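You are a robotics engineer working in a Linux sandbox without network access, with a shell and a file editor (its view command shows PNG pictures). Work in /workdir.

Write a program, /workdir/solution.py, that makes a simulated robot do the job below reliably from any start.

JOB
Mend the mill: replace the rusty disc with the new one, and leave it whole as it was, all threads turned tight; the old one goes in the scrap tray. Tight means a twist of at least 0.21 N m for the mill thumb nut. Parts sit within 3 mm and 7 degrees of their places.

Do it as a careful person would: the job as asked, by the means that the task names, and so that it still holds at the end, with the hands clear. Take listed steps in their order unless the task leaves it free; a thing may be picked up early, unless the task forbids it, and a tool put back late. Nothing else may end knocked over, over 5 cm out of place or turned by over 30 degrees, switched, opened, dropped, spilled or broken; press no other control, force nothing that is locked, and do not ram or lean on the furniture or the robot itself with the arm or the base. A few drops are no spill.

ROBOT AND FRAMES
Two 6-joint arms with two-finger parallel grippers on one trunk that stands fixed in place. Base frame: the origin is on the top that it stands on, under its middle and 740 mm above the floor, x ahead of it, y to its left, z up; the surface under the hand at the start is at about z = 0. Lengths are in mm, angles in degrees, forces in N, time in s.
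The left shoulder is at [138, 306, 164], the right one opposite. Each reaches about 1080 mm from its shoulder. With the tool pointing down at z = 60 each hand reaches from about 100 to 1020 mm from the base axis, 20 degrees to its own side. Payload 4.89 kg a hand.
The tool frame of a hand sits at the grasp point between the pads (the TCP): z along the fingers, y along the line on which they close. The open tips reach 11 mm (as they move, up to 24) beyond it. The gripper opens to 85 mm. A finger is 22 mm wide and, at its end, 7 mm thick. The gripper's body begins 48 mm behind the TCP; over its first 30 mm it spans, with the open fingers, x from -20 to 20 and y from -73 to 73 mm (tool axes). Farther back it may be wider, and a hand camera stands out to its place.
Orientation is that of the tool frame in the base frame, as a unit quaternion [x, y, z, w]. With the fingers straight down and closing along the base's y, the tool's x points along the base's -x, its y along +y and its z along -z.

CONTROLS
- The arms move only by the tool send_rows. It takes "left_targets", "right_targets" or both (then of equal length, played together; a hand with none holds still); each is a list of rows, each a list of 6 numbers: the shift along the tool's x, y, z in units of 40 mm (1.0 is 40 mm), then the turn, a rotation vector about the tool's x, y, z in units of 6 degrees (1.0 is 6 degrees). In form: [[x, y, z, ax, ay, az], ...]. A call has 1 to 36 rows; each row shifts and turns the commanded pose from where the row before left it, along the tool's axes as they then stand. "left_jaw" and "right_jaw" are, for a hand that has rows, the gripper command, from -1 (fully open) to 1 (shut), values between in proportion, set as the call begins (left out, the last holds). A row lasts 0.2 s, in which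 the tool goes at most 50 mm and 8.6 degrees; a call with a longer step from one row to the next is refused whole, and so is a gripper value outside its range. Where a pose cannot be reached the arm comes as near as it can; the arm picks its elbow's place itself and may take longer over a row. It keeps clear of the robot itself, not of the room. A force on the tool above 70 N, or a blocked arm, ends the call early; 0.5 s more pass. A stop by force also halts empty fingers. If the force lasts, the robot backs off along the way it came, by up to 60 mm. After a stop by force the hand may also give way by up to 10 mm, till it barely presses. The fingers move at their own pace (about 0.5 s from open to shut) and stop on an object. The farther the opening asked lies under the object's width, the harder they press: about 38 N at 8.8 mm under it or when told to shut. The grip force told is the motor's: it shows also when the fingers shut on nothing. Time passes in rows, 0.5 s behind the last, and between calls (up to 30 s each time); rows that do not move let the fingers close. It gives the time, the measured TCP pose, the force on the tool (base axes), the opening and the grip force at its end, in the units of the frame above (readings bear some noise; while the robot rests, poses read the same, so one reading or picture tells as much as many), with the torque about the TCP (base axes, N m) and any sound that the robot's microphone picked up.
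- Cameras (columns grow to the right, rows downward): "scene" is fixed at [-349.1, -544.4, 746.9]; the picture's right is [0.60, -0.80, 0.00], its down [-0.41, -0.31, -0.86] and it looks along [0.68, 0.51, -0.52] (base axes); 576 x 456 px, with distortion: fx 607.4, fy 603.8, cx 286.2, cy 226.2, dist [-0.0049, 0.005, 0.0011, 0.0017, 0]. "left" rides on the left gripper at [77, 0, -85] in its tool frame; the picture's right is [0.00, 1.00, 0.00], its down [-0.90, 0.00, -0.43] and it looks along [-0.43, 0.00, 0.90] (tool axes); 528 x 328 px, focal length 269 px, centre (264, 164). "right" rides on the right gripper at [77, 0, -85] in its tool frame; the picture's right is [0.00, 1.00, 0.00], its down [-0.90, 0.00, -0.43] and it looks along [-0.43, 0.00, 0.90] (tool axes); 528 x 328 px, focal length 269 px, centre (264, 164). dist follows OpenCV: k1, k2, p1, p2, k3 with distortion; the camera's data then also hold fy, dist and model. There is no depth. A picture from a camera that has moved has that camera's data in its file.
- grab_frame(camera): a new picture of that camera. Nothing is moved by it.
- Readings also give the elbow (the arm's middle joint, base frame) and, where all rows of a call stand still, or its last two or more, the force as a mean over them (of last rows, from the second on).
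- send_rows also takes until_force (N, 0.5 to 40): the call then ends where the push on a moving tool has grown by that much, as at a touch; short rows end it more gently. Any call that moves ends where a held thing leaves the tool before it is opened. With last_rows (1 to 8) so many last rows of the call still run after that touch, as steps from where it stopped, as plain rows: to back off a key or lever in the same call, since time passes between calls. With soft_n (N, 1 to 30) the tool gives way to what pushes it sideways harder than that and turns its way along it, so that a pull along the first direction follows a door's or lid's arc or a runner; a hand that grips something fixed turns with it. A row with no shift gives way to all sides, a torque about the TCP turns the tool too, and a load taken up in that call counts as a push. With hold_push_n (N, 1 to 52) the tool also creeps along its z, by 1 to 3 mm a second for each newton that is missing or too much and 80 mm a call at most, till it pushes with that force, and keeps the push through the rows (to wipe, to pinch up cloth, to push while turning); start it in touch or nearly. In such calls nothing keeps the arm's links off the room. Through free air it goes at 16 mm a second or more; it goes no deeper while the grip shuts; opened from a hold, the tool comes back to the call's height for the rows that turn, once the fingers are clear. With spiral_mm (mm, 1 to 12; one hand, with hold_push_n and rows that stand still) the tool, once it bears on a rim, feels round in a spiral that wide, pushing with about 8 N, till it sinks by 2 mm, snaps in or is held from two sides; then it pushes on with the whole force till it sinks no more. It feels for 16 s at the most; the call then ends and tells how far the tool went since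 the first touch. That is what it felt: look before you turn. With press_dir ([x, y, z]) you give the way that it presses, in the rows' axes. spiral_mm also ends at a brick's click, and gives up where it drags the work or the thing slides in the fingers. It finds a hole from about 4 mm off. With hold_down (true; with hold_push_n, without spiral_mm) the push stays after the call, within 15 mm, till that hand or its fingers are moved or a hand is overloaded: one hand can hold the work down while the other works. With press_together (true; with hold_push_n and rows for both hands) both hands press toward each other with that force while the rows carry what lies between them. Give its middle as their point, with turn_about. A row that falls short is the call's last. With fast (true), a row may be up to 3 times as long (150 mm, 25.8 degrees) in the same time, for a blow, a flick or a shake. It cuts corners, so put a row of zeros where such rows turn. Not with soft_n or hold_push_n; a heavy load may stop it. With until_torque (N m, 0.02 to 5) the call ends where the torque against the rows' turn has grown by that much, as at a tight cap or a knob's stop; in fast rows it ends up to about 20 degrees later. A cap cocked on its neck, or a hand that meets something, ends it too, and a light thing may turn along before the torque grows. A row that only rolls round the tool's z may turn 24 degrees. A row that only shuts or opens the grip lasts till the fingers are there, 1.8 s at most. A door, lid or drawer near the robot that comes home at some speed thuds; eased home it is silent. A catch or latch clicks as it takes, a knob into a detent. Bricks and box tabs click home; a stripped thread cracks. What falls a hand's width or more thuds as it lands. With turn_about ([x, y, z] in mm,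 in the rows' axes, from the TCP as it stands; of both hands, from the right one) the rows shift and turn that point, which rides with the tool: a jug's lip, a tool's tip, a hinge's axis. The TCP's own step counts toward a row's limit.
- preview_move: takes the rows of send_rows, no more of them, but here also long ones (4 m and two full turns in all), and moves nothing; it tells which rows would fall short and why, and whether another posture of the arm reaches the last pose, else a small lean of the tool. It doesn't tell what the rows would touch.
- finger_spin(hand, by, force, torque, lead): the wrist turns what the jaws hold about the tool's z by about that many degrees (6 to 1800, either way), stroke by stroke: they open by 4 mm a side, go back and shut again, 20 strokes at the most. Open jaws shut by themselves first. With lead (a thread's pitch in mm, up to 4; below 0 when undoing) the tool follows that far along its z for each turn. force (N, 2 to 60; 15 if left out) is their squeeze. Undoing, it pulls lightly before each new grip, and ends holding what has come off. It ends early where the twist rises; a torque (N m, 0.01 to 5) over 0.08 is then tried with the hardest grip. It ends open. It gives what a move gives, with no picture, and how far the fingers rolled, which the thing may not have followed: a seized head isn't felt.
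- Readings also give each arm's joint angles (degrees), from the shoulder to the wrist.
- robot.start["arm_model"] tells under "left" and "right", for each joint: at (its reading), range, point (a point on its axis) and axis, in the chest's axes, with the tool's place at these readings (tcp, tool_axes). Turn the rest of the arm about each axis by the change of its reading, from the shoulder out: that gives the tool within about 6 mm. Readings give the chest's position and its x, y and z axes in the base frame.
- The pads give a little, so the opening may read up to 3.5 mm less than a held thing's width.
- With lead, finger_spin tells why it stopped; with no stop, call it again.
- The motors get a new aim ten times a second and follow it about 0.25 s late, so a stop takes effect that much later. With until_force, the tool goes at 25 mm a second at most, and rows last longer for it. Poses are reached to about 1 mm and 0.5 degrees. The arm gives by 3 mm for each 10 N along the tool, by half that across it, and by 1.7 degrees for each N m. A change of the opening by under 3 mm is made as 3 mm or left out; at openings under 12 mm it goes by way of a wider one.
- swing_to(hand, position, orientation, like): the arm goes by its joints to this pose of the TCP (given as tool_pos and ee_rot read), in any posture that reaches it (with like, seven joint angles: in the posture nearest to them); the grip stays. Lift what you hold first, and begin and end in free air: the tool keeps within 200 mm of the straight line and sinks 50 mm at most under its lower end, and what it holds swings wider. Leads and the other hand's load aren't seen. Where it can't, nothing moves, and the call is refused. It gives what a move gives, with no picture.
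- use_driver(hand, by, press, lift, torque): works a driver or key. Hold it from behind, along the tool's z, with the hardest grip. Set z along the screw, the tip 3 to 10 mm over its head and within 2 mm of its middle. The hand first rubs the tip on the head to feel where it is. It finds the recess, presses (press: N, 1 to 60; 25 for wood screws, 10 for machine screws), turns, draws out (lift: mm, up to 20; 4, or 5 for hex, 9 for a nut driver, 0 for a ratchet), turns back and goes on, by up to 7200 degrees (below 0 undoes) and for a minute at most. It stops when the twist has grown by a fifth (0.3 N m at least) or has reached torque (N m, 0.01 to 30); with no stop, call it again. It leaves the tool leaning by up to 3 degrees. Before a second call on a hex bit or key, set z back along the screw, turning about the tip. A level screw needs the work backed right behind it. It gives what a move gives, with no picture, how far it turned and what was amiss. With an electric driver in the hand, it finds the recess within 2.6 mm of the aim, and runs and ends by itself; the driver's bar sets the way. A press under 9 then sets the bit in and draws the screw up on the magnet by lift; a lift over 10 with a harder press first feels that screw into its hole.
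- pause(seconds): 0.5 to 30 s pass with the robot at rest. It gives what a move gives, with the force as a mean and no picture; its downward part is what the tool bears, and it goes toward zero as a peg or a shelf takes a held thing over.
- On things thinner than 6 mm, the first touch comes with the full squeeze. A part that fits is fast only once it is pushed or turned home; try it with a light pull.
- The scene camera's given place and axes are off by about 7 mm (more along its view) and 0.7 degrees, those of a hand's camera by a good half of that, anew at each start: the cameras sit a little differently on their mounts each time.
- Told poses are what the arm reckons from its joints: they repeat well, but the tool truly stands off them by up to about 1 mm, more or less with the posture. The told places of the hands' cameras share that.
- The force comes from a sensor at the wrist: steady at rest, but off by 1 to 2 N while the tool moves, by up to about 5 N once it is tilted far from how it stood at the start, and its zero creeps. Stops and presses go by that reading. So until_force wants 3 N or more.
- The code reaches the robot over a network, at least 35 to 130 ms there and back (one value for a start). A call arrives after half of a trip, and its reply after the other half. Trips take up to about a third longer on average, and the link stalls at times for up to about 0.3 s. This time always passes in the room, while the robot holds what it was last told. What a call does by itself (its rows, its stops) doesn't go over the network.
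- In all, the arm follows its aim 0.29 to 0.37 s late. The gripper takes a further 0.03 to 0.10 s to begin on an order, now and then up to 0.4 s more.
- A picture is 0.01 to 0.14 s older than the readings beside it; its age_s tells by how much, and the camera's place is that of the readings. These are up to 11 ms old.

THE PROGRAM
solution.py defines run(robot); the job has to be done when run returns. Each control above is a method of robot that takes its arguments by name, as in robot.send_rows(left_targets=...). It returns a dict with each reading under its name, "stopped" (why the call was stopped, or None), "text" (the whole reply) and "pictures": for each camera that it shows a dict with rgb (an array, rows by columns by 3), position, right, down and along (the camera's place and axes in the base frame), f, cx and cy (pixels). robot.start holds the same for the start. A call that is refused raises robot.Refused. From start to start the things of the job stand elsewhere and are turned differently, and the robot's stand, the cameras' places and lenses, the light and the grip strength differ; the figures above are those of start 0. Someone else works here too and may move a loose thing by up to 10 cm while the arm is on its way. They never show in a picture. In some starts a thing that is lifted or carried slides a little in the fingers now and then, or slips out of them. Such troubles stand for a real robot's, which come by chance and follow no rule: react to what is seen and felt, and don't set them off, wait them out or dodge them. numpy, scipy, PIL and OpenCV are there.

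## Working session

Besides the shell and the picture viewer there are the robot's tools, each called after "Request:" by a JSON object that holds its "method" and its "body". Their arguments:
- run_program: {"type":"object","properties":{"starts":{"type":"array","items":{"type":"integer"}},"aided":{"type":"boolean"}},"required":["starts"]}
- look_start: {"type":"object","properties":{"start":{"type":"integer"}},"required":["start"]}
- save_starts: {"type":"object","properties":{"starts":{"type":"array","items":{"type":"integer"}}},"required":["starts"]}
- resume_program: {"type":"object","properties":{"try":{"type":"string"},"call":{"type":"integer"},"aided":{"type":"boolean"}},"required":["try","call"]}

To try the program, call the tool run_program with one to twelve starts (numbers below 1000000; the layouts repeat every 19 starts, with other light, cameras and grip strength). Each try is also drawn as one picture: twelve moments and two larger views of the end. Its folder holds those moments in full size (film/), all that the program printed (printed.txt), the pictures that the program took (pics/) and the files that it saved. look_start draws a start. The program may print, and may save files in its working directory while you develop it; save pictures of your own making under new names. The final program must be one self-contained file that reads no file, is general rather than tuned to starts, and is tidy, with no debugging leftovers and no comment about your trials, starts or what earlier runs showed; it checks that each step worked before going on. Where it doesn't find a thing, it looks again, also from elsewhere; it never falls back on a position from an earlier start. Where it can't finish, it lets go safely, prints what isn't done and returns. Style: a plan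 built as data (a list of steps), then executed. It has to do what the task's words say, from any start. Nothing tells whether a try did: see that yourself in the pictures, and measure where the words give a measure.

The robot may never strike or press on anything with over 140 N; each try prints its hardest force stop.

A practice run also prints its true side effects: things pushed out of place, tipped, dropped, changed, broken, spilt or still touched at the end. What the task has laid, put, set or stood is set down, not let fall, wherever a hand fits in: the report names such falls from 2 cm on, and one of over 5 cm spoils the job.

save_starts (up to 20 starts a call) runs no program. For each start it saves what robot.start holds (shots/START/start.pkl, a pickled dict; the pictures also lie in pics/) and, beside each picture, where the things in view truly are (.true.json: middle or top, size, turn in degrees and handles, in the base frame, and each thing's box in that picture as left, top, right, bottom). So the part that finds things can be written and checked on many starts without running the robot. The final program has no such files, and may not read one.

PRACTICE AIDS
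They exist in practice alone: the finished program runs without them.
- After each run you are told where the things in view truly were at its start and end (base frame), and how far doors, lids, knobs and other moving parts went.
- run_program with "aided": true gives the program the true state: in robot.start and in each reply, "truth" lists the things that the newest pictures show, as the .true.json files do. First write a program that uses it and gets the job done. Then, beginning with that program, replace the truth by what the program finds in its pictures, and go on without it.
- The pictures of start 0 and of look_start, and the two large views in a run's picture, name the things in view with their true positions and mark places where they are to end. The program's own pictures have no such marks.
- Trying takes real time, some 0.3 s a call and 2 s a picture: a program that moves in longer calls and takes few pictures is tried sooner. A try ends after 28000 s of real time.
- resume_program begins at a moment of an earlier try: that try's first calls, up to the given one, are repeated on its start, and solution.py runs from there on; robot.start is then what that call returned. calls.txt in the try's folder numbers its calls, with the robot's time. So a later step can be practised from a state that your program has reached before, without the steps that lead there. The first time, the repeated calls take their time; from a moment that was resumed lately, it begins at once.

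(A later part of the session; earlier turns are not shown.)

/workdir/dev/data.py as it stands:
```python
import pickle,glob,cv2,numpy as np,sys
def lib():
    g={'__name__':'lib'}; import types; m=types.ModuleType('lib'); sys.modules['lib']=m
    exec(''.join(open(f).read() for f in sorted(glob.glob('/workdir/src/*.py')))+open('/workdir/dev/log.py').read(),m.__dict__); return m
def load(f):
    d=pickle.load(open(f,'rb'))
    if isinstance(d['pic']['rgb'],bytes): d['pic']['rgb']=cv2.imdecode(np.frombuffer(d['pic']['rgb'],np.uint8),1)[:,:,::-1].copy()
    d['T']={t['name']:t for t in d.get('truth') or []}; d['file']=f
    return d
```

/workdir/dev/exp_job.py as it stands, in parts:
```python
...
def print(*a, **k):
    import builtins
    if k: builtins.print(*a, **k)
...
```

Request:
{"method": "run_program", "body": {"starts": [200,201,202,203,204,205,206,207,208,209,210,211]}}

```text
start 200: the program ran to its end; ended at 684 s after 414 calls; force stops 0; side effects: none; picture: runs/043_start200/film.png
truly, at the start (base frame, mm): new disc middle [287.0, 13.0, 8.0], turned 142.0 degrees; mill runner middle [420.0, 90.0, 74.0], turned -90.0 degrees; feed auger middle [420.0, 90.0, 115.0], turned -90.0 degrees; corn hopper middle [420.0, 90.0, 89.0], turned -90.0 degrees; mill crank middle [420.0, 50.0, 170.0], turned -90.0 degrees; mill thumb nut middle [420.0, 90.0, 171.0], turned -90.0 degrees; scrap top [480.0, 390.0, 4.0], turned -90.0 degrees; corn mill leaflet middle [702.0, -56.0, 133.0], turned -91.0 degrees; scrap tray middle [480.0, 390.0, 13.0], turned -90.0 degrees
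truly, at the end (base frame, mm): new disc middle [420.0, 90.0, 54.0], turned 90.0 degrees; mill runner middle [420.0, 90.0, 74.0], turned -90.0 degrees; feed auger middle [421.0, 90.0, 115.0], turned -91.0 degrees; corn hopper middle [420.0, 91.0, 89.0], turned -90.0 degrees; mill crank middle [420.0, 51.0, 170.0], turned -91.0 degrees; mill thumb nut middle [420.0, 90.0, 171.0], turned 146.0 degrees; rusty disc middle [480.0, 392.0, 12.0], turned -90.0 degrees; scrap top [480.0, 390.0, 4.0], turned -90.0 degrees
The mill is mended.

start 201: the program ran to its end; ended at 730 s after 454 calls; force stops 0; side effects: none; picture: runs/043_start201/film.png
truly, at the start (base frame, mm): new disc middle [200.0, 37.0, 8.0], turned 35.0 degrees; mill runner middle [420.0, 40.0, 74.0], turned -90.0 degrees; feed auger middle [420.0, 40.0, 115.0], turned -90.0 degrees; corn hopper middle [420.0, 40.0, 89.0], turned -90.0 degrees; mill crank middle [420.0, 0.0, 170.0], turned -90.0 degrees; mill thumb nut middle [420.0, 40.0, 171.0], turned -90.0 degrees; scrap top [480.0, 340.0, 4.0], turned -90.0 degrees; corn mill leaflet middle [594.0, -211.0, 133.0], turned -91.0 degrees; scrap tray middle [480.0, 340.0, 13.0], turned -90.0 degrees
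truly, at the end (base frame, mm): new disc middle [420.0, 40.0, 54.0], turned 91.0 degrees; mill runner middle [420.0, 40.0, 74.0], turned -91.0 degrees; feed auger middle [420.0, 40.0, 115.0], turned -93.0 degrees; corn hopper middle [420.0, 40.0, 89.0], turned -90.0 degrees; mill crank middle [419.0, 1.0, 170.0], turned -92.0 degrees; mill thumb nut middle [420.0, 40.0, 171.0], turned 165.0 degrees; rusty disc middle [480.0, 340.0, 12.0], turned -90.0 degrees; scrap top [480.0, 340.0, 4.0], turned -90.0 degrees
Could not put on the thumb nut: the fingers did not get the thumb nut.
The mill is mended.

start 202: the program ran to its end; ended at 1526 s after 920 calls; force stops 0; side effects: none; picture: runs/043_start202/film.png
truly, at the start (base frame, mm): mill runner middle [420.0, -60.0, 74.0], turned -90.0 degrees; feed auger middle [420.0, -60.0, 115.0], turned -90.0 degrees; corn hopper middle [420.0, -60.0, 89.0], turned -90.0 degrees; mill crank middle [420.0, -100.0, 170.0], turned -90.0 degrees; mill thumb nut middle [420.0, -60.0, 171.0], turned -90.0 degrees; scrap top [480.0, 240.0, 4.0], turned -90.0 degrees; corn mill leaflet middle [596.0, -395.0, 133.0], turned -104.0 degrees; scrap tray middle [480.0, 240.0, 13.0], turned -90.0 degrees
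truly, at the end (base frame, mm): new disc middle [690.0, 90.0, 8.0], turned 90.0 degrees; mill runner middle [629.0, 151.0, 13.0], turned -87.0 degrees; feed auger middle [510.0, 421.0, 38.0], turned -89.0 degrees; corn hopper middle [660.0, 421.0, 50.0], turned -90.0 degrees; mill crank middle [541.0, 50.0, 26.0], turned -90.0 degrees; mill thumb nut middle [630.0, 270.0, 9.0], turned 180.0 degrees; rusty disc middle [480.0, 239.0, 12.0], turned -90.0 degrees; scrap top [480.0, 240.0, 4.0], turned -90.0 degrees; scrap tray middle [480.0, 240.0, 13.0], turned -90.0 degrees
Could not take off the hopper: the part slipped out of the fingers.
Could not take off the hopper: the fingers met something on the way to the hopper.
Could not put on the new disc: the part slipped out of the fingers.
Could not put on the new disc: the part slipped out of the fingers.
Could not put on the new disc: the new disc does not go home.
Could not put on the new disc: the fingers did not get the new disc.
Could not put on the new disc: the new disc keeps lying awkwardly.
Could not put on the new disc: the new disc keeps lying awkwardly.
Could not put on the new disc: the new disc keeps lying awkwardly.
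Could not put on the new disc: the new disc keeps lying awkwardly.
Could not put on the new disc: the new disc keeps lying awkwardly.
Could not put on the new disc: the new disc keeps lying awkwardly.
Not done: put on the new disc; put on the runner; put on the auger; put on the hopper; put on the crank; put on the thumb nut; screw the thumb nut tight; check the mill and draw the hand clear.

start 203: the program ran to its end; ended at 769 s after 463 calls; force stops 0; side effects: none; picture: runs/043_start203/film.png
truly, at the start (base frame, mm): new disc middle [144.0, 217.0, 8.0], turned -33.0 degrees; mill runner middle [270.0, 140.0, 74.0], turned -90.0 degrees; feed auger middle [270.0, 140.0, 115.0], turned -90.0 degrees; corn hopper middle [270.0, 140.0, 89.0], turned -90.0 degrees; mill crank middle [270.0, 100.0, 170.0], turned -90.0 degrees; mill thumb nut middle [270.0, 140.0, 171.0], turned -90.0 degrees; scrap top [330.0, 440.0, 4.0], turned -90.0 degrees; corn mill leaflet middle [510.0, -122.0, 133.0], turned -84.0 degrees; scrap tray middle [330.0, 440.0, 13.0], turned -90.0 degrees
truly, at the end (base frame, mm): new disc middle [270.0, 139.0, 54.0], turned -90.0 degrees; mill runner middle [270.0, 140.0, 74.0], turned -90.0 degrees; feed auger middle [270.0, 140.0, 115.0], turned -91.0 degrees; corn hopper middle [270.0, 141.0, 89.0], turned -90.0 degrees; mill crank middle [270.0, 101.0, 170.0], turned -90.0 degrees; mill thumb nut middle [270.0, 140.0, 171.0], turned 160.0 degrees; rusty disc middle [332.0, 436.0, 12.0], turned -90.0 degrees; scrap top [330.0, 440.0, 4.0], turned -90.0 degrees
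Could not put on the crank: the part slipped out of the fingers.
The mill is mended.

start 204: the program ran to its end; ended at 710 s after 426 calls; force stops 0; side effects: none; picture: runs/043_start204/film.png
truly, at the start (base frame, mm): new disc middle [139.0, -78.0, 8.0], turned -32.0 degrees; mill runner middle [320.0, 140.0, 74.0], turned -90.0 degrees; feed auger middle [320.0, 140.0, 115.0], turned -90.0 degrees; corn hopper middle [320.0, 140.0, 89.0], turned -90.0 degrees; mill crank middle [320.0, 100.0, 170.0], turned -90.0 degrees; mill thumb nut middle [320.0, 140.0, 171.0], turned -90.0 degrees; scrap top [380.0, 440.0, 4.0], turned -90.0 degrees; scrap tray middle [380.0, 440.0, 13.0], turned -90.0 degrees; corn mill leaflet middle [468.0, -224.0, 133.0], turned -103.0 degrees
truly, at the end (base frame, mm): new disc middle [320.0, 140.0, 54.0], turned 91.0 degrees; mill runner middle [320.0, 140.0, 74.0], turned -90.0 degrees; feed auger middle [320.0, 140.0, 115.0], turned -93.0 degrees; corn hopper middle [320.0, 140.0, 89.0], turned -90.0 degrees; mill crank middle [319.0, 101.0, 170.0], turned -92.0 degrees; mill thumb nut middle [320.0, 140.0, 171.0], turned 161.0 degrees; rusty disc middle [379.0, 441.0, 12.0], turned -90.0 degrees; scrap top [380.0, 440.0, 4.0], turned -90.0 degrees
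The mill is mended.

start 205: the program ran to its end; ended at 700 s after 443 calls; force stops 0; side effects: none; picture: runs/043_start205/film.png
truly, at the start (base frame, mm): new disc middle [230.0, -221.0, 8.0], turned -101.0 degrees; feed auger middle [220.0, -60.0, 115.0], turned -90.0 degrees; corn hopper middle [220.0, -60.0, 89.0], turned -90.0 degrees; mill crank middle [220.0, -100.0, 170.0], turned -90.0 degrees; mill thumb nut middle [220.0, -60.0, 171.0], turned -90.0 degrees; scrap top [280.0, 240.0, 4.0], turned -90.0 degrees; corn mill leaflet middle [407.0, -336.0, 133.0], turned -88.0 degrees; scrap tray middle [280.0, 240.0, 13.0], turned -90.0 degrees
truly, at the end (base frame, mm): new disc middle [220.0, -60.0, 54.0], turned -90.0 degrees; mill runner middle [220.0, -60.0, 74.0], turned -92.0 degrees; feed auger middle [220.0, -60.0, 115.0], turned -92.0 degrees; corn hopper middle [220.0, -59.0, 89.0], turned -90.0 degrees; mill crank middle [220.0, -99.0, 170.0], turned -90.0 degrees; mill thumb nut middle [220.0, -60.0, 171.0], turned 165.0 degrees; rusty disc middle [281.0, 240.0, 12.0], turned 180.0 degrees; scrap top [280.0, 240.0, 4.0], turned -90.0 degrees; scrap tray middle [280.0, 240.0, 13.0], turned -90.0 degrees
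The mill is mended.

start 206: the program ran to its end; ended at 690 s after 418 calls; force stops 0; side effects: none; picture: runs/043_start206/film.png
truly, at the start (base frame, mm): new disc middle [222.0, -44.0, 8.0], turned -95.0 degrees; mill runner middle [320.0, 140.0, 74.0], turned -90.0 degrees; feed auger middle [320.0, 140.0, 115.0], turned -90.0 degrees; corn hopper middle [320.0, 140.0, 89.0], turned -90.0 degrees; mill crank middle [320.0, 100.0, 170.0], turned -90.0 degrees; mill thumb nut middle [320.0, 140.0, 171.0], turned -90.0 degrees; scrap top [380.0, 440.0, 4.0], turned -90.0 degrees; corn mill leaflet middle [548.0, -142.0, 133.0], turned -74.0 degrees; scrap tray middle [380.0, 440.0, 13.0], turned -90.0 degrees
truly, at the end (base frame, mm): new disc middle [320.0, 140.0, 54.0], turned 90.0 degrees; mill runner middle [320.0, 140.0, 74.0], turned -90.0 degrees; feed auger middle [320.0, 140.0, 115.0], turned -93.0 degrees; corn hopper middle [320.0, 139.0, 89.0], turned -90.0 degrees; mill crank middle [319.0, 101.0, 170.0], turned -92.0 degrees; mill thumb nut middle [320.0, 140.0, 171.0], turned 162.0 degrees; rusty disc middle [381.0, 441.0, 12.0], turned -90.0 degrees; scrap top [380.0, 440.0, 4.0], turned -90.0 degrees
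The mill is mended.

start 207: the program ran to its end; ended at 704 s after 417 calls; force stops 0; side effects: none; picture: runs/043_start207/film.png
truly, at the start (base frame, mm): new disc middle [337.0, -46.0, 8.0], turned 37.0 degrees; mill runner middle [420.0, 90.0, 74.0], turned -90.0 degrees; feed auger middle [420.0, 90.0, 115.0], turned -90.0 degrees; corn hopper middle [420.0, 90.0, 89.0], turned -90.0 degrees; mill crank middle [420.0, 50.0, 170.0], turned -90.0 degrees; mill thumb nut middle [420.0, 90.0, 171.0], turned -90.0 degrees; scrap top [480.0, 390.0, 4.0], turned -90.0 degrees; scrap tray middle [480.0, 390.0, 13.0], turned -90.0 degrees; corn mill leaflet middle [717.0, -231.0, 133.0], turned -93.0 degrees
truly, at the end (base frame, mm): new disc middle [420.0, 90.0, 54.0], turned -89.0 degrees; mill runner middle [420.0, 90.0, 74.0], turned -90.0 degrees; feed auger middle [420.0, 90.0, 115.0], turned -92.0 degrees; corn hopper middle [419.0, 90.0, 89.0], turned -90.0 degrees; mill crank middle [419.0, 51.0, 170.0], turned -92.0 degrees; mill thumb nut middle [420.0, 90.0, 171.0], turned 142.0 degrees; rusty disc middle [479.0, 391.0, 12.0], turned -90.0 degrees; scrap top [480.0, 390.0, 4.0], turned -90.0 degrees
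The mill is mended.

start 208: the program ran to its end; ended at 710 s after 449 calls; force stops 0; side effects: none; picture: runs/043_start208/film.png
truly, at the start (base frame, mm): new disc middle [338.0, -88.0, 8.0], turned -15.0 degrees; mill runner middle [420.0, 90.0, 74.0], turned -90.0 degrees; feed auger middle [420.0, 90.0, 115.0], turned -90.0 degrees; corn hopper middle [420.0, 90.0, 89.0], turned -90.0 degrees; mill crank middle [420.0, 50.0, 170.0], turned -90.0 degrees; mill thumb nut middle [420.0, 90.0, 171.0], turned -90.0 degrees; scrap top [480.0, 390.0, 4.0], turned -90.0 degrees; scrap tray middle [480.0, 390.0, 13.0], turned -90.0 degrees; corn mill leaflet middle [641.0, -266.0, 133.0], turned -76.0 degrees
truly, at the end (base frame, mm): new disc middle [420.0, 91.0, 54.0], turned -90.0 degrees; mill runner middle [420.0, 90.0, 74.0], turned -89.0 degrees; feed auger middle [420.0, 90.0, 115.0], turned -93.0 degrees; corn hopper middle [420.0, 90.0, 89.0], turned -90.0 degrees; mill crank middle [419.0, 51.0, 170.0], turned -92.0 degrees; mill thumb nut middle [420.0, 90.0, 171.0], turned 147.0 degrees; rusty disc middle [480.0, 391.0, 12.0], turned -90.0 degrees; scrap top [480.0, 390.0, 4.0], turned -90.0 degrees
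Could not put on the hopper: the part slipped out of the fingers.
The mill is mended.

start 209: the program ran to its end; ended at 671 s after 417 calls; force stops 0; side effects: none; picture: runs/043_start209/film.png
truly, at the start (base frame, mm): new disc middle [207.0, -25.0, 8.0], turned -167.0 degrees; mill runner middle [320.0, 90.0, 74.0], turned -90.0 degrees; feed auger middle [320.0, 90.0, 115.0], turned -90.0 degrees; corn hopper middle [320.0, 90.0, 89.0], turned -90.0 degrees; mill crank middle [320.0, 50.0, 170.0], turned -90.0 degrees; mill thumb nut middle [320.0, 90.0, 171.0], turned -90.0 degrees; scrap top [380.0, 390.0, 4.0], turned -90.0 degrees; corn mill leaflet middle [507.0, -264.0, 133.0], turned -102.0 degrees; scrap tray middle [380.0, 390.0, 13.0], turned -90.0 degrees
truly, at the end (base frame, mm): new disc middle [320.0, 91.0, 54.0], turned 91.0 degrees; mill runner middle [320.0, 90.0, 74.0], turned -90.0 degrees; feed auger middle [320.0, 90.0, 115.0], turned -92.0 degrees; corn hopper middle [320.0, 89.0, 89.0], turned -90.0 degrees; mill crank middle [320.0, 51.0, 170.0], turned -91.0 degrees; mill thumb nut middle [320.0, 90.0, 171.0], turned 161.0 degrees; rusty disc middle [380.0, 391.0, 12.0], turned -90.0 degrees; scrap top [380.0, 390.0, 4.0], turned -90.0 degrees; scrap tray middle [380.0, 390.0, 13.0], turned -90.0 degrees
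The mill is mended.

start 210: the program ran to its end; ended at 717 s after 445 calls; force stops 0; side effects: none; picture: runs/043_start210/film.png
truly, at the start (base frame, mm): new disc middle [244.0, -193.0, 8.0], turned -52.0 degrees; mill runner middle [270.0, 40.0, 74.0], turned -90.0 degrees; feed auger middle [270.0, 40.0, 115.0], turned -90.0 degrees; corn hopper middle [270.0, 40.0, 89.0], turned -90.0 degrees; mill crank middle [270.0, 0.0, 170.0], turned -90.0 degrees; mill thumb nut middle [270.0, 40.0, 171.0], turned -90.0 degrees; scrap top [330.0, 340.0, 4.0], turned -90.0 degrees; corn mill leaflet middle [551.0, -181.0, 133.0], turned -96.0 degrees; scrap tray middle [330.0, 340.0, 13.0], turned -90.0 degrees
truly, at the end (base frame, mm): new disc middle [270.0, 41.0, 54.0], turned -91.0 degrees; mill runner middle [270.0, 40.0, 74.0], turned -90.0 degrees; feed auger middle [270.0, 40.0, 115.0], turned -91.0 degrees; corn hopper middle [270.0, 40.0, 89.0], turned -90.0 degrees; mill crank middle [269.0, 1.0, 170.0], turned -91.0 degrees; mill thumb nut middle [270.0, 40.0, 171.0], turned 158.0 degrees; rusty disc middle [331.0, 341.0, 12.0], turned -90.0 degrees; scrap top [330.0, 340.0, 4.0], turned -90.0 degrees; scrap tray middle [330.0, 340.0, 13.0], turned -90.0 degrees
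The mill is mended.

start 211: the program ran to its end; ended at 695 s after 453 calls; force stops 0; side effects: none; picture: runs/043_start211/film.png
truly, at the start (base frame, mm): new disc middle [271.0, -240.0, 8.0], turned -38.0 degrees; feed auger middle [270.0, -110.0, 115.0], turned -90.0 degrees; corn hopper middle [270.0, -110.0, 89.0], turned -90.0 degrees; mill crank middle [270.0, -150.0, 170.0], turned -90.0 degrees; mill thumb nut middle [270.0, -110.0, 171.0], turned -90.0 degrees; corn mill leaflet middle [484.0, -380.0, 133.0], turned -91.0 degrees; scrap tray middle [330.0, 190.0, 13.0], turned -90.0 degrees
truly, at the end (base frame, mm): new disc middle [270.0, -109.0, 54.0], turned -89.0 degrees; mill runner middle [270.0, -109.0, 74.0], turned -90.0 degrees; feed auger middle [270.0, -110.0, 115.0], turned -93.0 degrees; corn hopper middle [270.0, -109.0, 89.0], turned -91.0 degrees; mill crank middle [270.0, -149.0, 170.0], turned -91.0 degrees; mill thumb nut middle [270.0, -110.0, 171.0], turned 161.0 degrees; rusty disc middle [330.0, 192.0, 12.0], turned -90.0 degrees; scrap top [330.0, 190.0, 4.0], turned -90.0 degrees; scrap tray middle [330.0, 190.0, 13.0], turned -90.0 degrees
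Could not put on the new disc: the fingers met something on the way to the new disc.
The mill is mended.
```

View /workdir/runs/043_start202/film.png

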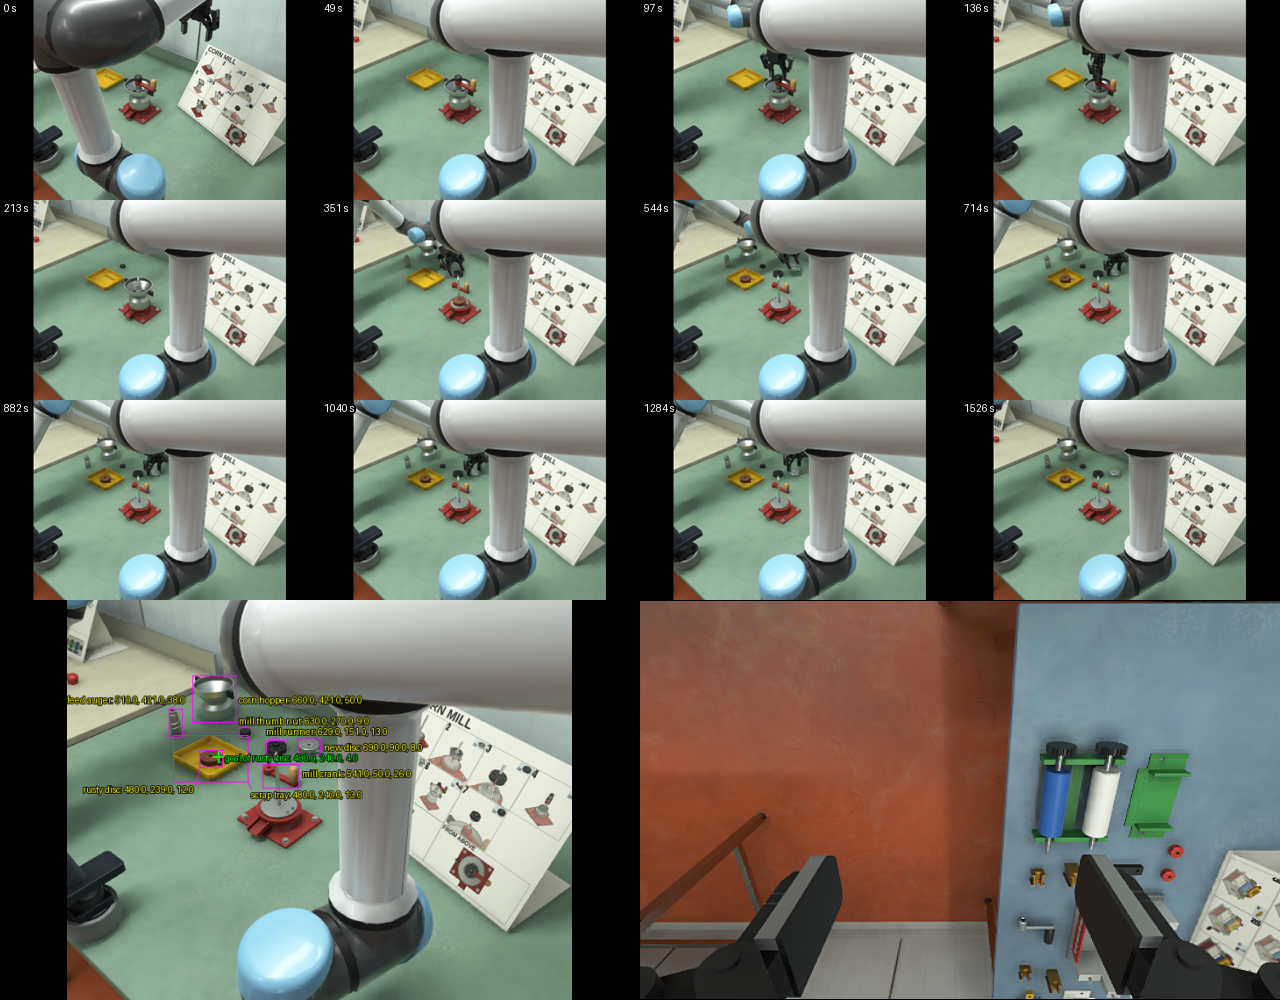

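```bash
cd /workdir; cp solution.py old/solution_043.py; ls runs/043_start202; ls runs/043_start202/pics | grep png | tr '\n' ' '; head -5 runs/043_start202/calls.txt; cat dev/log.py; cat dev/show.py
```

```text
calls.txt
film
film.png
pics
printed.txt
solution.py
000_left.png 000_right.png 000_scene.png 009_left.png 013_left.png 017_left.png 021_left.png 025_left.png 029_left.png 033_left.png 037_left.png 041_left.png 152_left.png 174_left.png 217_left.png 237_left.png 256_left.png 260_left.png 279_left.png 283_left.png 286_left.png 291_left.png 309_left.png 313_left.png 333_left.png 337_left.png 347_left.png 354_left.png 359_left.png 364_left.png 369_left.png 374_left.png 379_left.png 385_left.png 390_left.png 395_left.png 411_left.png 423_left.png 428_left.png 447_left.png 466_left.png 483_left.png 501_left.png 522_left.png 540_left.png 558_left.png 577_left.png 596_left.png 616_left.png 633_left.png 652_left.png 671_left.png 688_left.png 708_left.png 725_left.png 743_left.png 760_left.png 780_left.png 800_left.png 820_left.png 838_left.png 856_left.png 873_left.png 895_left.png 914_left.png 932_left.png 949_left.png 969_left.png 1 1.3 s send_rows
2 3.5 s send_rows
3 6.4 s send_rows
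4 8.9 s send_rows
5 12.1 s send_rows


# ---- development only
import pickle, sys
NAMES = {'thumb nut':'mill thumb nut','crank':'mill crank','hopper':'corn hopper','auger':'feed auger','runner':'mill runner','rusty disc':'rusty disc','new disc':'new disc','scrap tray':'scrap tray','mill':'corn hopper'}
class Tap:
    def __init__(s, robot):
        s.r = robot; s.start = robot.start; s.Refused = robot.Refused; s.n = 0; s.k = 0; s.f = open('log.txt','w',buffering=1); s.truth = {}; s.seen = {}; s.m = None; s.last = robot.start
        s.keep(robot.start)
    def keep(s, r):
        s.seen = {t['name']: t for t in r.get('truth') or []}; s.truth.update(s.seen)
    def __getattr__(s, name):
        def call(**k):
            who = []; f = sys._getframe(1)
            while f and len(who) < 4:
                if f.f_code.co_name not in ('wrapped', '<genexpr>', 'follow'): who.append(f.f_code.co_name)
                f = f.f_back
            s.n += 1
            r = getattr(s.r, name)(**k)
            if name == 'grab_frame':
                s.keep(r); s.k += 1; p = dict(r['pictures'][k['camera']]); m = s.m
                p['rgb'] = cv2.imencode('.png', p['rgb'][:, :, ::-1])[1].tobytes()
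                held = getattr(m.held, 'name', None)
                pickle.dump(dict(pic=p, truth=r.get('truth'), pos=m.arm.pos, rot=m.arm.rot, width=m.arm.width, held=held, who=who, step=s.step_, call=s.n,
                                 grip=m.grip and (m.grip.offset, m.grip.yaw, m.grip.lean), mount=m.mount, mill=m.mill and (m.mill.pos, m.mill.turn),
                                 lying={q.name: (l.pos, l.turn) for q, l in m.lying.items()}), open('p%03d.pkl' % s.k, 'wb'))
                o = ''
                if held and NAMES[held] in s.seen:
                    t = true_place(held, s.seen); e = m.grip.place(m.arm.pose)
                    o = 'HELD %s off %s turn %.1f tilt %s' % (held, np.round(about_z(-m.arm.pose.yaw) @ (t.pos - e.pos), 1), nearest(t.turn - e.turn, 0, m.held.period), s.seen[NAMES[held]]['tilt'])
                print(s.n, 'PIC p%03d' % s.k, who[1:3], o, file=s.f)
            elif name != 'preview_move':
                h = 'right' if 'right_targets' in k else 'left'; R = Rotation.from_quat(r[h+'_ee_rot']).as_matrix(); s.last = r
                ex = {a: b for a, b in r.items() if not a.startswith(('left_', 'right_', 'chest', 'pictures', 'truth', 'text', 'arm_model', 't', 'stopped')) and 'allow' not in a and 'so far' not in a}
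                st = (r['stopped'] or '').replace('(left hand)', '').replace('the force on the tool changed by as much as was asked', 'FORCE').replace('; the commanded pose is now the measured one', '')
                if who[1] != 'look' or st or ex: print(s.n, 't%.0f' % r['t'], '<'.join(who[1:]), r[h+'_tool_pos'], 'yaw %.1f tilt %.1f' % (math.degrees(math.atan2(-R[0,1], R[1,1])), math.degrees(math.acos(min(1, -R[2,2])))), 'F', r[h+'_contact_force'], 'T', r[h+'_torque'][2], 'w', r[h+'_width'], 'j', r[h+'_joint angles'][-1], st[:160], ex or '', file=s.f)
            elif 'every row is in reach' not in r['text']: print(s.n, 'preview', who[2:], r['text'][:140].replace('\n',' '), file=s.f)
            return r
        return call
    step_ = ''
def true_place(name, truth):
    t = truth[NAMES[name]]; turn = t['yaw'] + 90; p = vec(*t['centre'][:2], t['foot_top_z'][0])
    if name == 'crank': p = p + about_z(turn) @ vec(0, 39.75)
    return Place(p, turn)
TAP = []
def note(text):
    if TAP: print('   #', text, file=TAP[0].f)
_init = Mender.__init__
def init(self, robot): _init(self, robot); robot.m = self
Mender.__init__ = init
_succeeds = succeeds
def succeeds(mender, title, step, *a):
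    TAP[0].step_ = title; note('STEP ' + title)
    def wrapped(*a):
        try: step(*a)
        except Trouble as t: note('TROUBLE %s' % t); raise
    return _succeeds(mender, title, wrapped, *a)
_locate = locate
def locate(picture, part, near, reach, depth_step=0):
    p, q = _locate(picture, part, near, reach, depth_step)
    if TAP and sys._getframe(1).f_code.co_name not in ('calibrate', 'fit_at'):
        s = TAP[0]; o = ''
        if NAMES[part.name] in s.truth:
            t = true_place(part.name, s.truth) if not part.tips_to else Place(vec(*s.truth[NAMES[part.name]]['centre'][:2]) - p.carry(part.looks.middle) + p.pos, p.turn); o = 'err %s %.1f tilt %s%s' % (np.round(p.pos - t.pos, 1), nearest(p.turn - t.turn, 0, part.period), s.truth[NAMES[part.name]]['tilt'], '' if NAMES[part.name] in s.seen else ' (not in view)')
        k = s.m.lying.get(part)
        note('LOCATE %s%s q %.2f at %s %.0f reach %d %s %s' % (part.name, ' form%d' % FALLEN.index(part) if part.tips_to else '', q, np.round(p.pos[:2], 1), p.turn, reach, 'known %.1f %.1f' % (apart(k.pos, p.pos), nearest(p.turn - k.turn, 0, part.period)) if k else '', o))
    return p, q
_calibrate = calibrate
def calibrate(*a):
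    r = _calibrate(*a); note('CALIBRATE mount %s mill %s %.1f misfit %.2f' % (np.round(r[0], 1), np.round(r[1].pos[:2], 1), r[1].turn, r[2])); return r
_slide_of = slide_of
def slide_of(*a):
    r = _slide_of(*a); note('SLIDE %s turn %.0f rise %.1f' % (a[1].name, r[1], r[0])); return r
def _spy(name):
    old = getattr(Mender, name)
    def wrapped(self, *a, **k):
        r = old(self, *a, **k); note('%s %s' % (name.upper(), (np.round(r.pos - self.mill.pos)[:2], round(r.turn)) if isinstance(r, Place) else r and (r[0].yaw, r[0].lean, 'tip' if r[0].tipped else '', round(r[1].yaw), round(r[2])))); return r
    setattr(Mender, name, wrapped)
_spy('free_spot'); _spy('best_grip')
_run = run
def run(robot): TAP[:] = [Tap(robot)]; _run(TAP[0])
from data import *
L=lib()
def overlay(d,P,part,place,text=''):
    im=cv2.resize(d['pic']['rgb'][:,:,::-1],None,fx=2,fy=2,interpolation=cv2.INTER_CUBIC)
    if part is not None:
        for u in P.project(place.pos+part.looks.edges[:,:3]@L.about_z(place.turn).T): cv2.circle(im,(int(u[0]*2+1),int(u[1]*2+1)),1,(255,0,255),-1)
    cv2.putText(im,d['file'][-24:]+' '+text,(5,20),0,.6,(0,255,255),2); return im
def sheet(ims,cols,name='/workdir/v/a.png',scale=1):
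    while len(ims)%cols: ims.append(ims[0]*0)
    cv2.imwrite(name,cv2.resize(np.vstack([np.hstack(ims[i:i+cols]) for i in range(0,len(ims),cols)]),None,fx=scale,fy=scale,interpolation=cv2.INTER_AREA))
if __name__=='__main__':
    sheet([overlay(load('/workdir/runs/'+f+'.pkl'),None,None,None) for f in sys.argv[2:]],int(sys.argv[1]),scale=.5)
```

```bash
cd /workdir; cat src/*.py dev/log.py > solution.py; python3 - <<'E'
import cv2,numpy as np
fs=[333,337,347,354,359,364,369,374,379,385,390,395,411,423,428,447]
ims=[]
for f in fs:
    im=cv2.imread('runs/043_start202/pics/%03d_left.png'%f); cv2.putText(im,str(f),(5,20),0,.6,(0,255,255),2); ims.append(im)
cv2.imwrite('v/a.png',cv2.resize(np.vstack([np.hstack(ims[i:i+4]) for i in range(0,16,4)]),None,fx=.8,fy=.8,interpolation=cv2.INTER_AREA))
E
```

```text
(no output)
```

Request:
{"method": "run_program", "body": {"starts": [202], "aided": true}}

```text
start 202: the program ran to its end; ended at 735 s after 448 calls; force stops 0; side effects: none; picture: runs/044_start202/film.png
truly, at the start (base frame, mm): mill runner middle [420.0, -60.0, 74.0], turned -90.0 degrees; feed auger middle [420.0, -60.0, 115.0], turned -90.0 degrees; corn hopper middle [420.0, -60.0, 89.0], turned -90.0 degrees; mill crank middle [420.0, -100.0, 170.0], turned -90.0 degrees; mill thumb nut middle [420.0, -60.0, 171.0], turned -90.0 degrees; scrap top [480.0, 240.0, 4.0], turned -90.0 degrees; corn mill leaflet middle [596.0, -395.0, 133.0], turned -104.0 degrees; scrap tray middle [480.0, 240.0, 13.0], turned -90.0 degrees
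truly, at the end (base frame, mm): new disc middle [420.0, -59.0, 54.0], turned -91.0 degrees; mill runner middle [420.0, -61.0, 74.0], turned -90.0 degrees; feed auger middle [420.0, -60.0, 115.0], turned -92.0 degrees; corn hopper middle [419.0, -59.0, 89.0], turned -90.0 degrees; mill crank middle [419.0, -99.0, 170.0], turned -92.0 degrees; mill thumb nut middle [420.0, -60.0, 171.0], turned 157.0 degrees; rusty disc middle [480.0, 240.0, 12.0], turned -90.0 degrees; scrap top [480.0, 240.0, 4.0], turned -90.0 degrees
Could not put on the crank: the crank has slid in the fingers.
The mill is mended.
```

View /workdir/v/a.png

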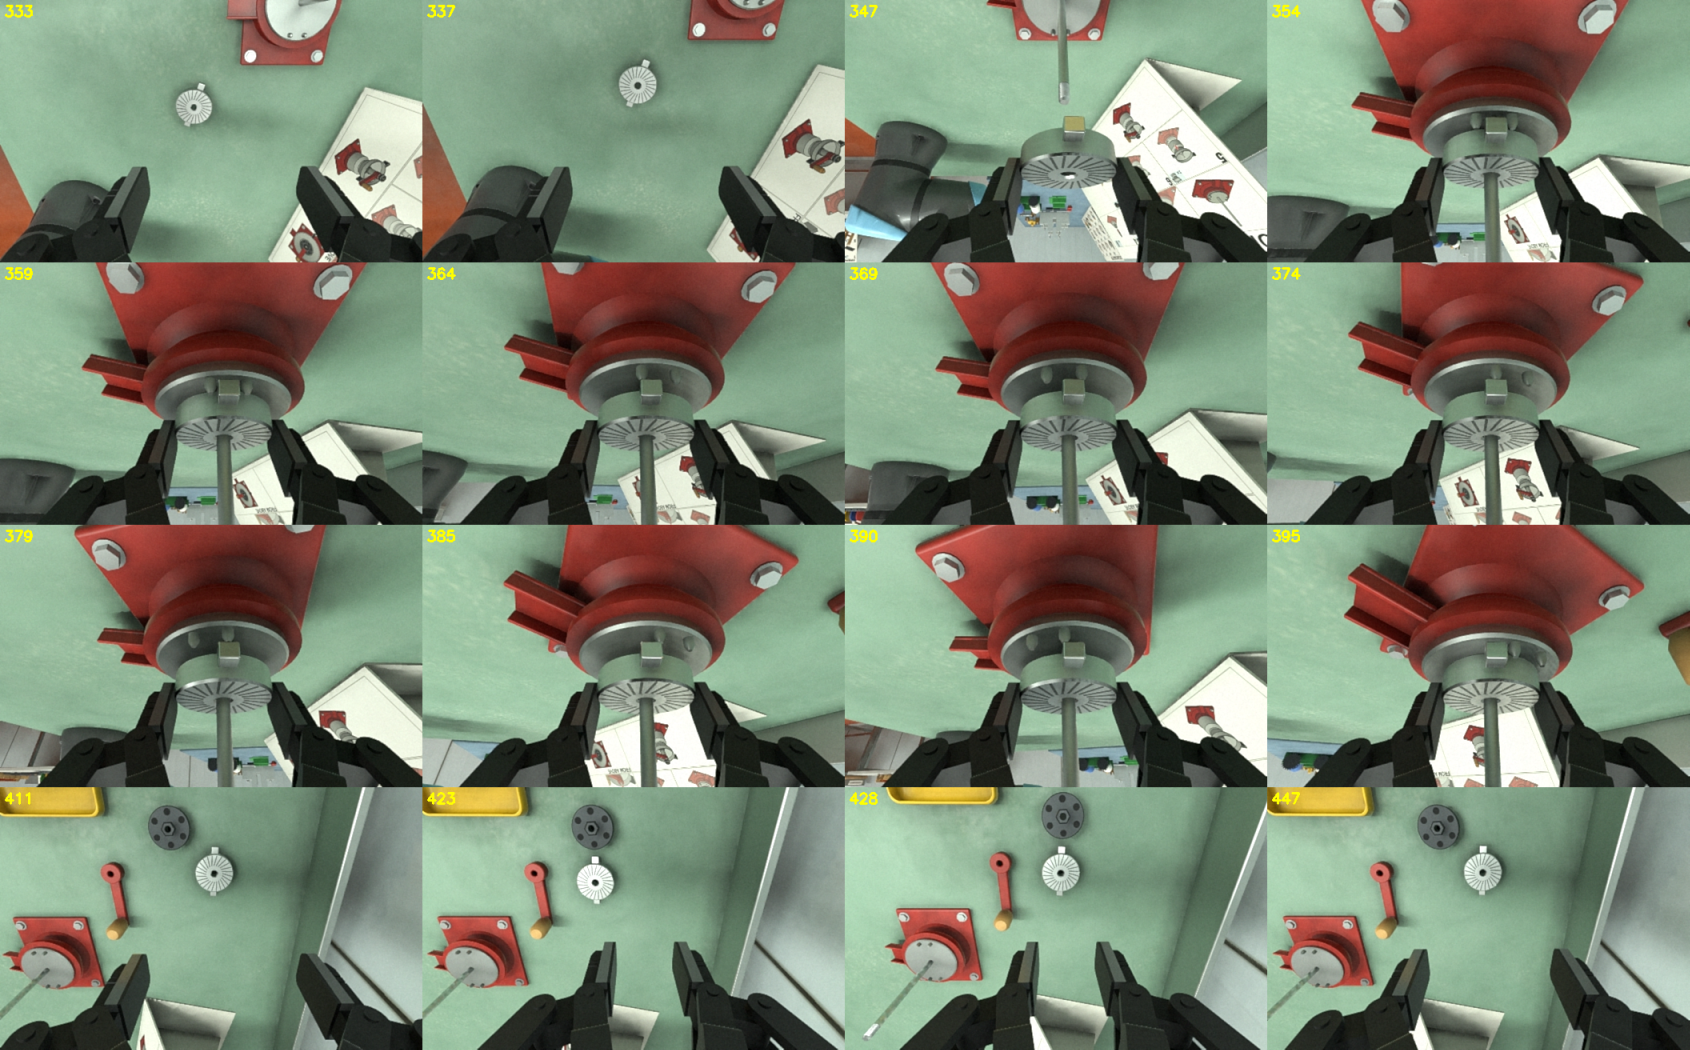

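```bash
cd /workdir; grep -n grab runs/043_start202/calls.txt | sed -n 20,36p; sed -n '/^3[5-9][0-9] /p' runs/043_start202/calls.txt | tr '\n' ';'; python3 - <<'E'
import cv2,numpy as np
fs=[347,354,359,364,369,374]
ims=[]
for f in fs:
    im=cv2.imread('runs/043_start202/pics/%03d_left.png'%f)[110:270,170:390]; im=cv2.resize(im,None,fx=2.5,fy=2.5,interpolation=cv2.INTER_CUBIC); cv2.putText(im,str(f),(5,20),0,.6,(0,255,255),2); ims.append(im)
cv2.imwrite('v/a.png',np.vstack([np.hstack(ims[i:i+3]) for i in range(0,6,3)]))
E
ls dev
```

```text
268:268 431.4 s grab_frame
272:272 434.0 s grab_frame
291:291 458.0 s grab_frame
295:295 460.6 s grab_frame
304:304 480.6 s grab_frame
310:310 492.0 s grab_frame
315:315 496.7 s grab_frame
320:320 501.2 s grab_frame
325:325 505.7 s grab_frame
330:330 510.5 s grab_frame
335:335 515.4 s grab_frame
340:340 520.8 s grab_frame
345:345 526.1 s grab_frame
350:350 532.4 s grab_frame
365:365 557.2 s grab_frame
377:377 572.7 s grab_frame
381:381 575.3 s grab_frame
350 532.4 s grab_frame;351 533.6 s send_rows;352 533.8 s preview_move;353 533.9 s preview_move;354 540.4 s send_rows;355 544.0 s send_rows;356 547.8 s send_rows;357 548.7 s send_rows;358 550.0 s send_rows;359 551.0 s send_rows;360 552.3 s send_rows;361 554.3 s send_rows;362 554.4 s preview_move;363 556.2 s send_rows;364 557.1 s send_rows;365 557.2 s grab_frame;366 557.7 s preview_move;367 560.6 s send_rows;368 561.9 s send_rows;369 564.0 s send_rows;370 565.0 s send_rows;371 566.5 s send_rows;372 567.9 s send_rows;373 569.8 s send_rows;374 569.9 s preview_move;375 571.6 s send_rows;376 572.6 s send_rows;377 572.7 s grab_frame;378 573.1 s preview_move;379 574.3 s send_rows;380 575.2 s send_rows;381 575.3 s grab_frame;382 575.8 s preview_move;383 582.8 s send_rows;384 584.1 s send_rows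;385 586.5 s send_rows;386 587.4 s send_rows;387 588.3 s send_rows;388 590.3 s send_rows;389 590.4 s preview_move;390 590.5 s preview_move;391 592.2 s send_rows;392 596.2 s send_rows;393 597.1 s send_rows;394 598.5 s send_rows;395 599.6 s send_rows;396 599.7 s preview_move;397 606.7 s send_rows;398 607.6 s send_rows;399 607.7 s grab_frame;aid.py
bench_chk.py
cal.py
chk.py
col.py
comp.py
crops.py
data.py
e1.py
e10.py
e11.py
e12.py
e13.py
e14.py
e2.py
e3.py
e4.py
e5.py
e6.py
e7.py
e8.py
e9.py
ed.py
exp_drop.py
exp_fall.py
exp_job.py
exp_moved.py
exp_piv.py
exp_twist.py
exp_views.py
fallen.py
forms.py
gaps.py
held.py
held2.py
hue.py
kin.py
loc.py
log.py
maps.py
millmap.py
mont.py
moved.py
p1.py
qs.py
rect.py
res.py
sag.py
show.py
sl.py
slips.py
spots.py
tints.py
tr.py
tr2.py
tumble.py
turn.py
wall.py
widths.py
xlib.py
zoom.py
```

View /workdir/v/a.png

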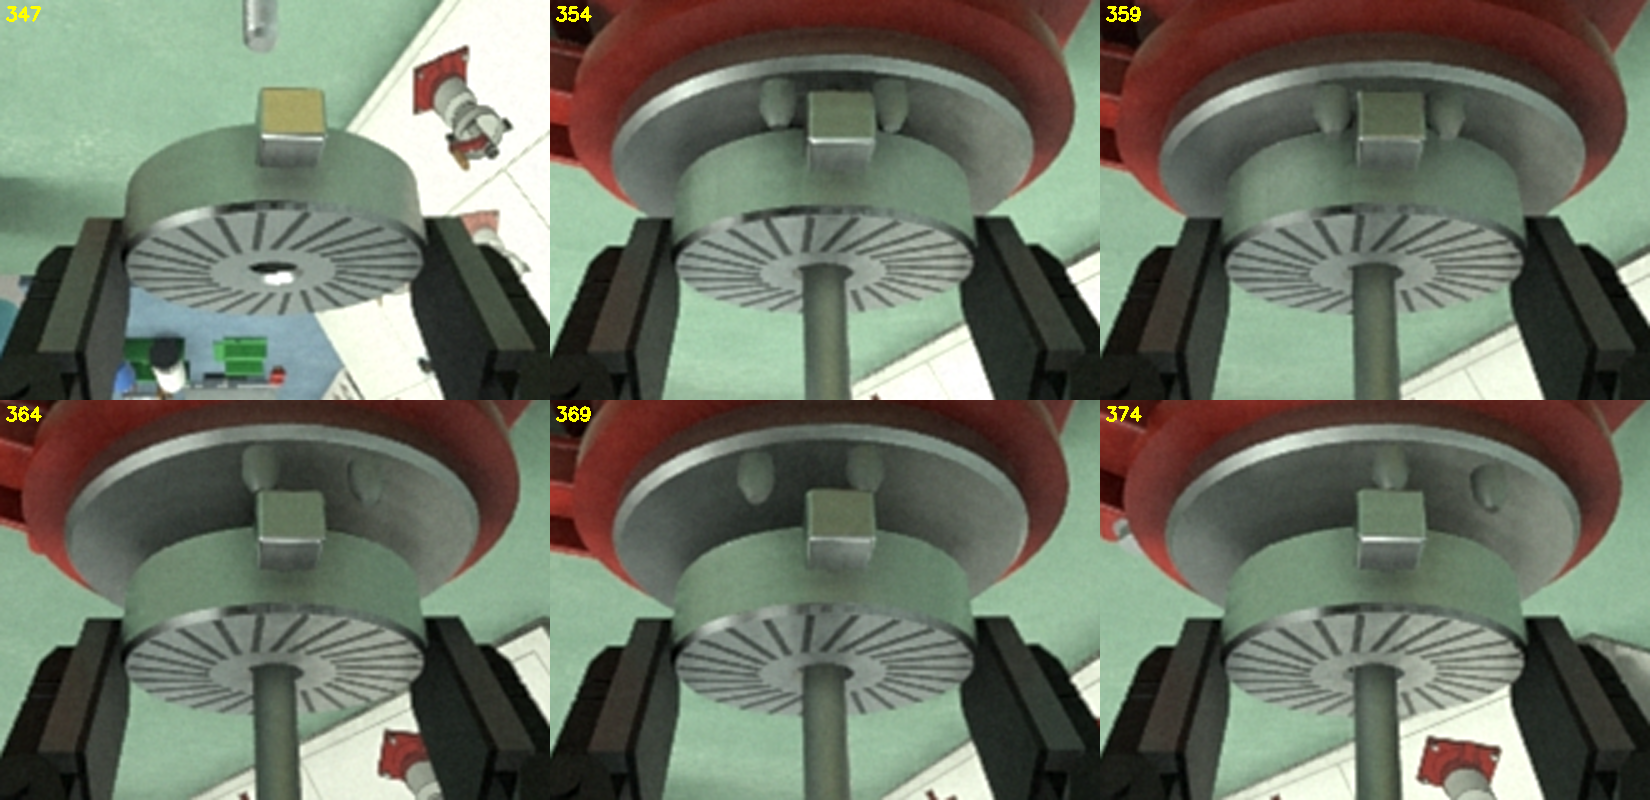

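```bash
cd /workdir; cat > solution.py <<'E'
def run(robot):
    r = robot.send_rows(left_targets=[[0]*6])
    print(r['left_tool_pos'], r['left_contact_force'], r['left_torque'], r['left_width'])
    r = robot.grab_frame(camera='left')
    print([(t['centre'], t['foot_top_z'], t['yaw'], t['tilt']) for t in r['truth'] if t['name']=='new disc'])
E
```

```text
(no output)
```

Request:
{"method": "resume_program", "body": {"try": "043_start202", "call": 309, "aided": true}}

```text
start 202: the program ran to its end; ended at 493 s after 2 calls; force stops 0; side effects: cm disc is still touched; picture: runs/045_start202/film.png
truly, at the start (base frame, mm): mill runner middle [420.0, -60.0, 74.0], turned -90.0 degrees; feed auger middle [420.0, -60.0, 115.0], turned -90.0 degrees; corn hopper middle [420.0, -60.0, 89.0], turned -90.0 degrees; mill crank middle [420.0, -100.0, 170.0], turned -90.0 degrees; mill thumb nut middle [420.0, -60.0, 171.0], turned -90.0 degrees; scrap top [480.0, 240.0, 4.0], turned -90.0 degrees; corn mill leaflet middle [596.0, -395.0, 133.0], turned -104.0 degrees; scrap tray middle [480.0, 240.0, 13.0], turned -90.0 degrees
truly, at the end (base frame, mm): new disc middle [420.0, -60.0, 56.0], turned 89.0 degrees; mill runner middle [629.0, 151.0, 13.0], turned -87.0 degrees; feed auger middle [510.0, 421.0, 38.0], turned -89.0 degrees; corn hopper middle [660.0, 421.0, 50.0], turned -90.0 degrees; mill crank middle [541.0, 50.0, 26.0], turned -90.0 degrees; rusty disc middle [480.0, 239.0, 12.0], turned -90.0 degrees; scrap top [480.0, 240.0, 4.0], turned -90.0 degrees; scrap tray middle [480.0, 240.0, 13.0], turned -90.0 degrees; corn mill leaflet middle [596.0, -395.0, 133.0], turned -104.0 degrees
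[419.6, -53.9, 74.9] [-1.3, -2.3, -3.9] [-0.11, -0.03, 0.25] 56.1
[([420.0, -60.0, 56.0], [47.0, 64.0], 89.0, 1)]
```

Request:
{"method": "resume_program", "body": {"try": "043_start202", "call": 314, "aided": true}}

```text
start 202: the program ran to its end; ended at 498 s after 2 calls; force stops 0; side effects: cm disc is still touched; picture: runs/046_start202/film.png
truly, at the start (base frame, mm): mill runner middle [420.0, -60.0, 74.0], turned -90.0 degrees; feed auger middle [420.0, -60.0, 115.0], turned -90.0 degrees; corn hopper middle [420.0, -60.0, 89.0], turned -90.0 degrees; mill crank middle [420.0, -100.0, 170.0], turned -90.0 degrees; mill thumb nut middle [420.0, -60.0, 171.0], turned -90.0 degrees; scrap top [480.0, 240.0, 4.0], turned -90.0 degrees; corn mill leaflet middle [596.0, -395.0, 133.0], turned -104.0 degrees; scrap tray middle [480.0, 240.0, 13.0], turned -90.0 degrees
truly, at the end (base frame, mm): new disc middle [420.0, -61.0, 54.0], turned 90.0 degrees; mill runner middle [629.0, 151.0, 13.0], turned -87.0 degrees; feed auger middle [510.0, 421.0, 38.0], turned -89.0 degrees; corn hopper middle [660.0, 421.0, 50.0], turned -90.0 degrees; mill crank middle [541.0, 50.0, 26.0], turned -90.0 degrees; rusty disc middle [480.0, 239.0, 12.0], turned -90.0 degrees; scrap top [480.0, 240.0, 4.0], turned -90.0 degrees; scrap tray middle [480.0, 240.0, 13.0], turned -90.0 degrees; corn mill leaflet middle [596.0, -395.0, 133.0], turned -104.0 degrees
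[419.6, -54.6, 73.2] [-1.1, 1.1, -3.2] [-0.03, -0.07, 0.04] 56.1
[([420.0, -61.0, 54.0], [46.0, 62.0], 90.0, 0)]
```

Request:
{"method": "resume_program", "body": {"try": "043_start202", "call": 319, "aided": true}}

```text
start 202: the program ran to its end; ended at 502 s after 2 calls; force stops 0; side effects: cm disc is still touched; picture: runs/047_start202/film.png
truly, at the start (base frame, mm): mill runner middle [420.0, -60.0, 74.0], turned -90.0 degrees; feed auger middle [420.0, -60.0, 115.0], turned -90.0 degrees; corn hopper middle [420.0, -60.0, 89.0], turned -90.0 degrees; mill crank middle [420.0, -100.0, 170.0], turned -90.0 degrees; mill thumb nut middle [420.0, -60.0, 171.0], turned -90.0 degrees; scrap top [480.0, 240.0, 4.0], turned -90.0 degrees; corn mill leaflet middle [596.0, -395.0, 133.0], turned -104.0 degrees; scrap tray middle [480.0, 240.0, 13.0], turned -90.0 degrees
truly, at the end (base frame, mm): new disc middle [420.0, -61.0, 61.0], turned 97.0 degrees; mill runner middle [629.0, 151.0, 13.0], turned -87.0 degrees; feed auger middle [510.0, 421.0, 38.0], turned -89.0 degrees; corn hopper middle [660.0, 421.0, 50.0], turned -90.0 degrees; mill crank middle [541.0, 50.0, 26.0], turned -90.0 degrees; rusty disc middle [480.0, 239.0, 12.0], turned -90.0 degrees; scrap top [480.0, 240.0, 4.0], turned -90.0 degrees; scrap tray middle [480.0, 240.0, 13.0], turned -90.0 degrees; corn mill leaflet middle [596.0, -395.0, 133.0], turned -104.0 degrees
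[418.9, -54.8, 80.0] [-0.8, 1.0, -4.0] [-0.03, -0.09, 0.02] 56.1
[([420.0, -61.0, 61.0], [53.0, 69.0], 97.0, 0)]
```

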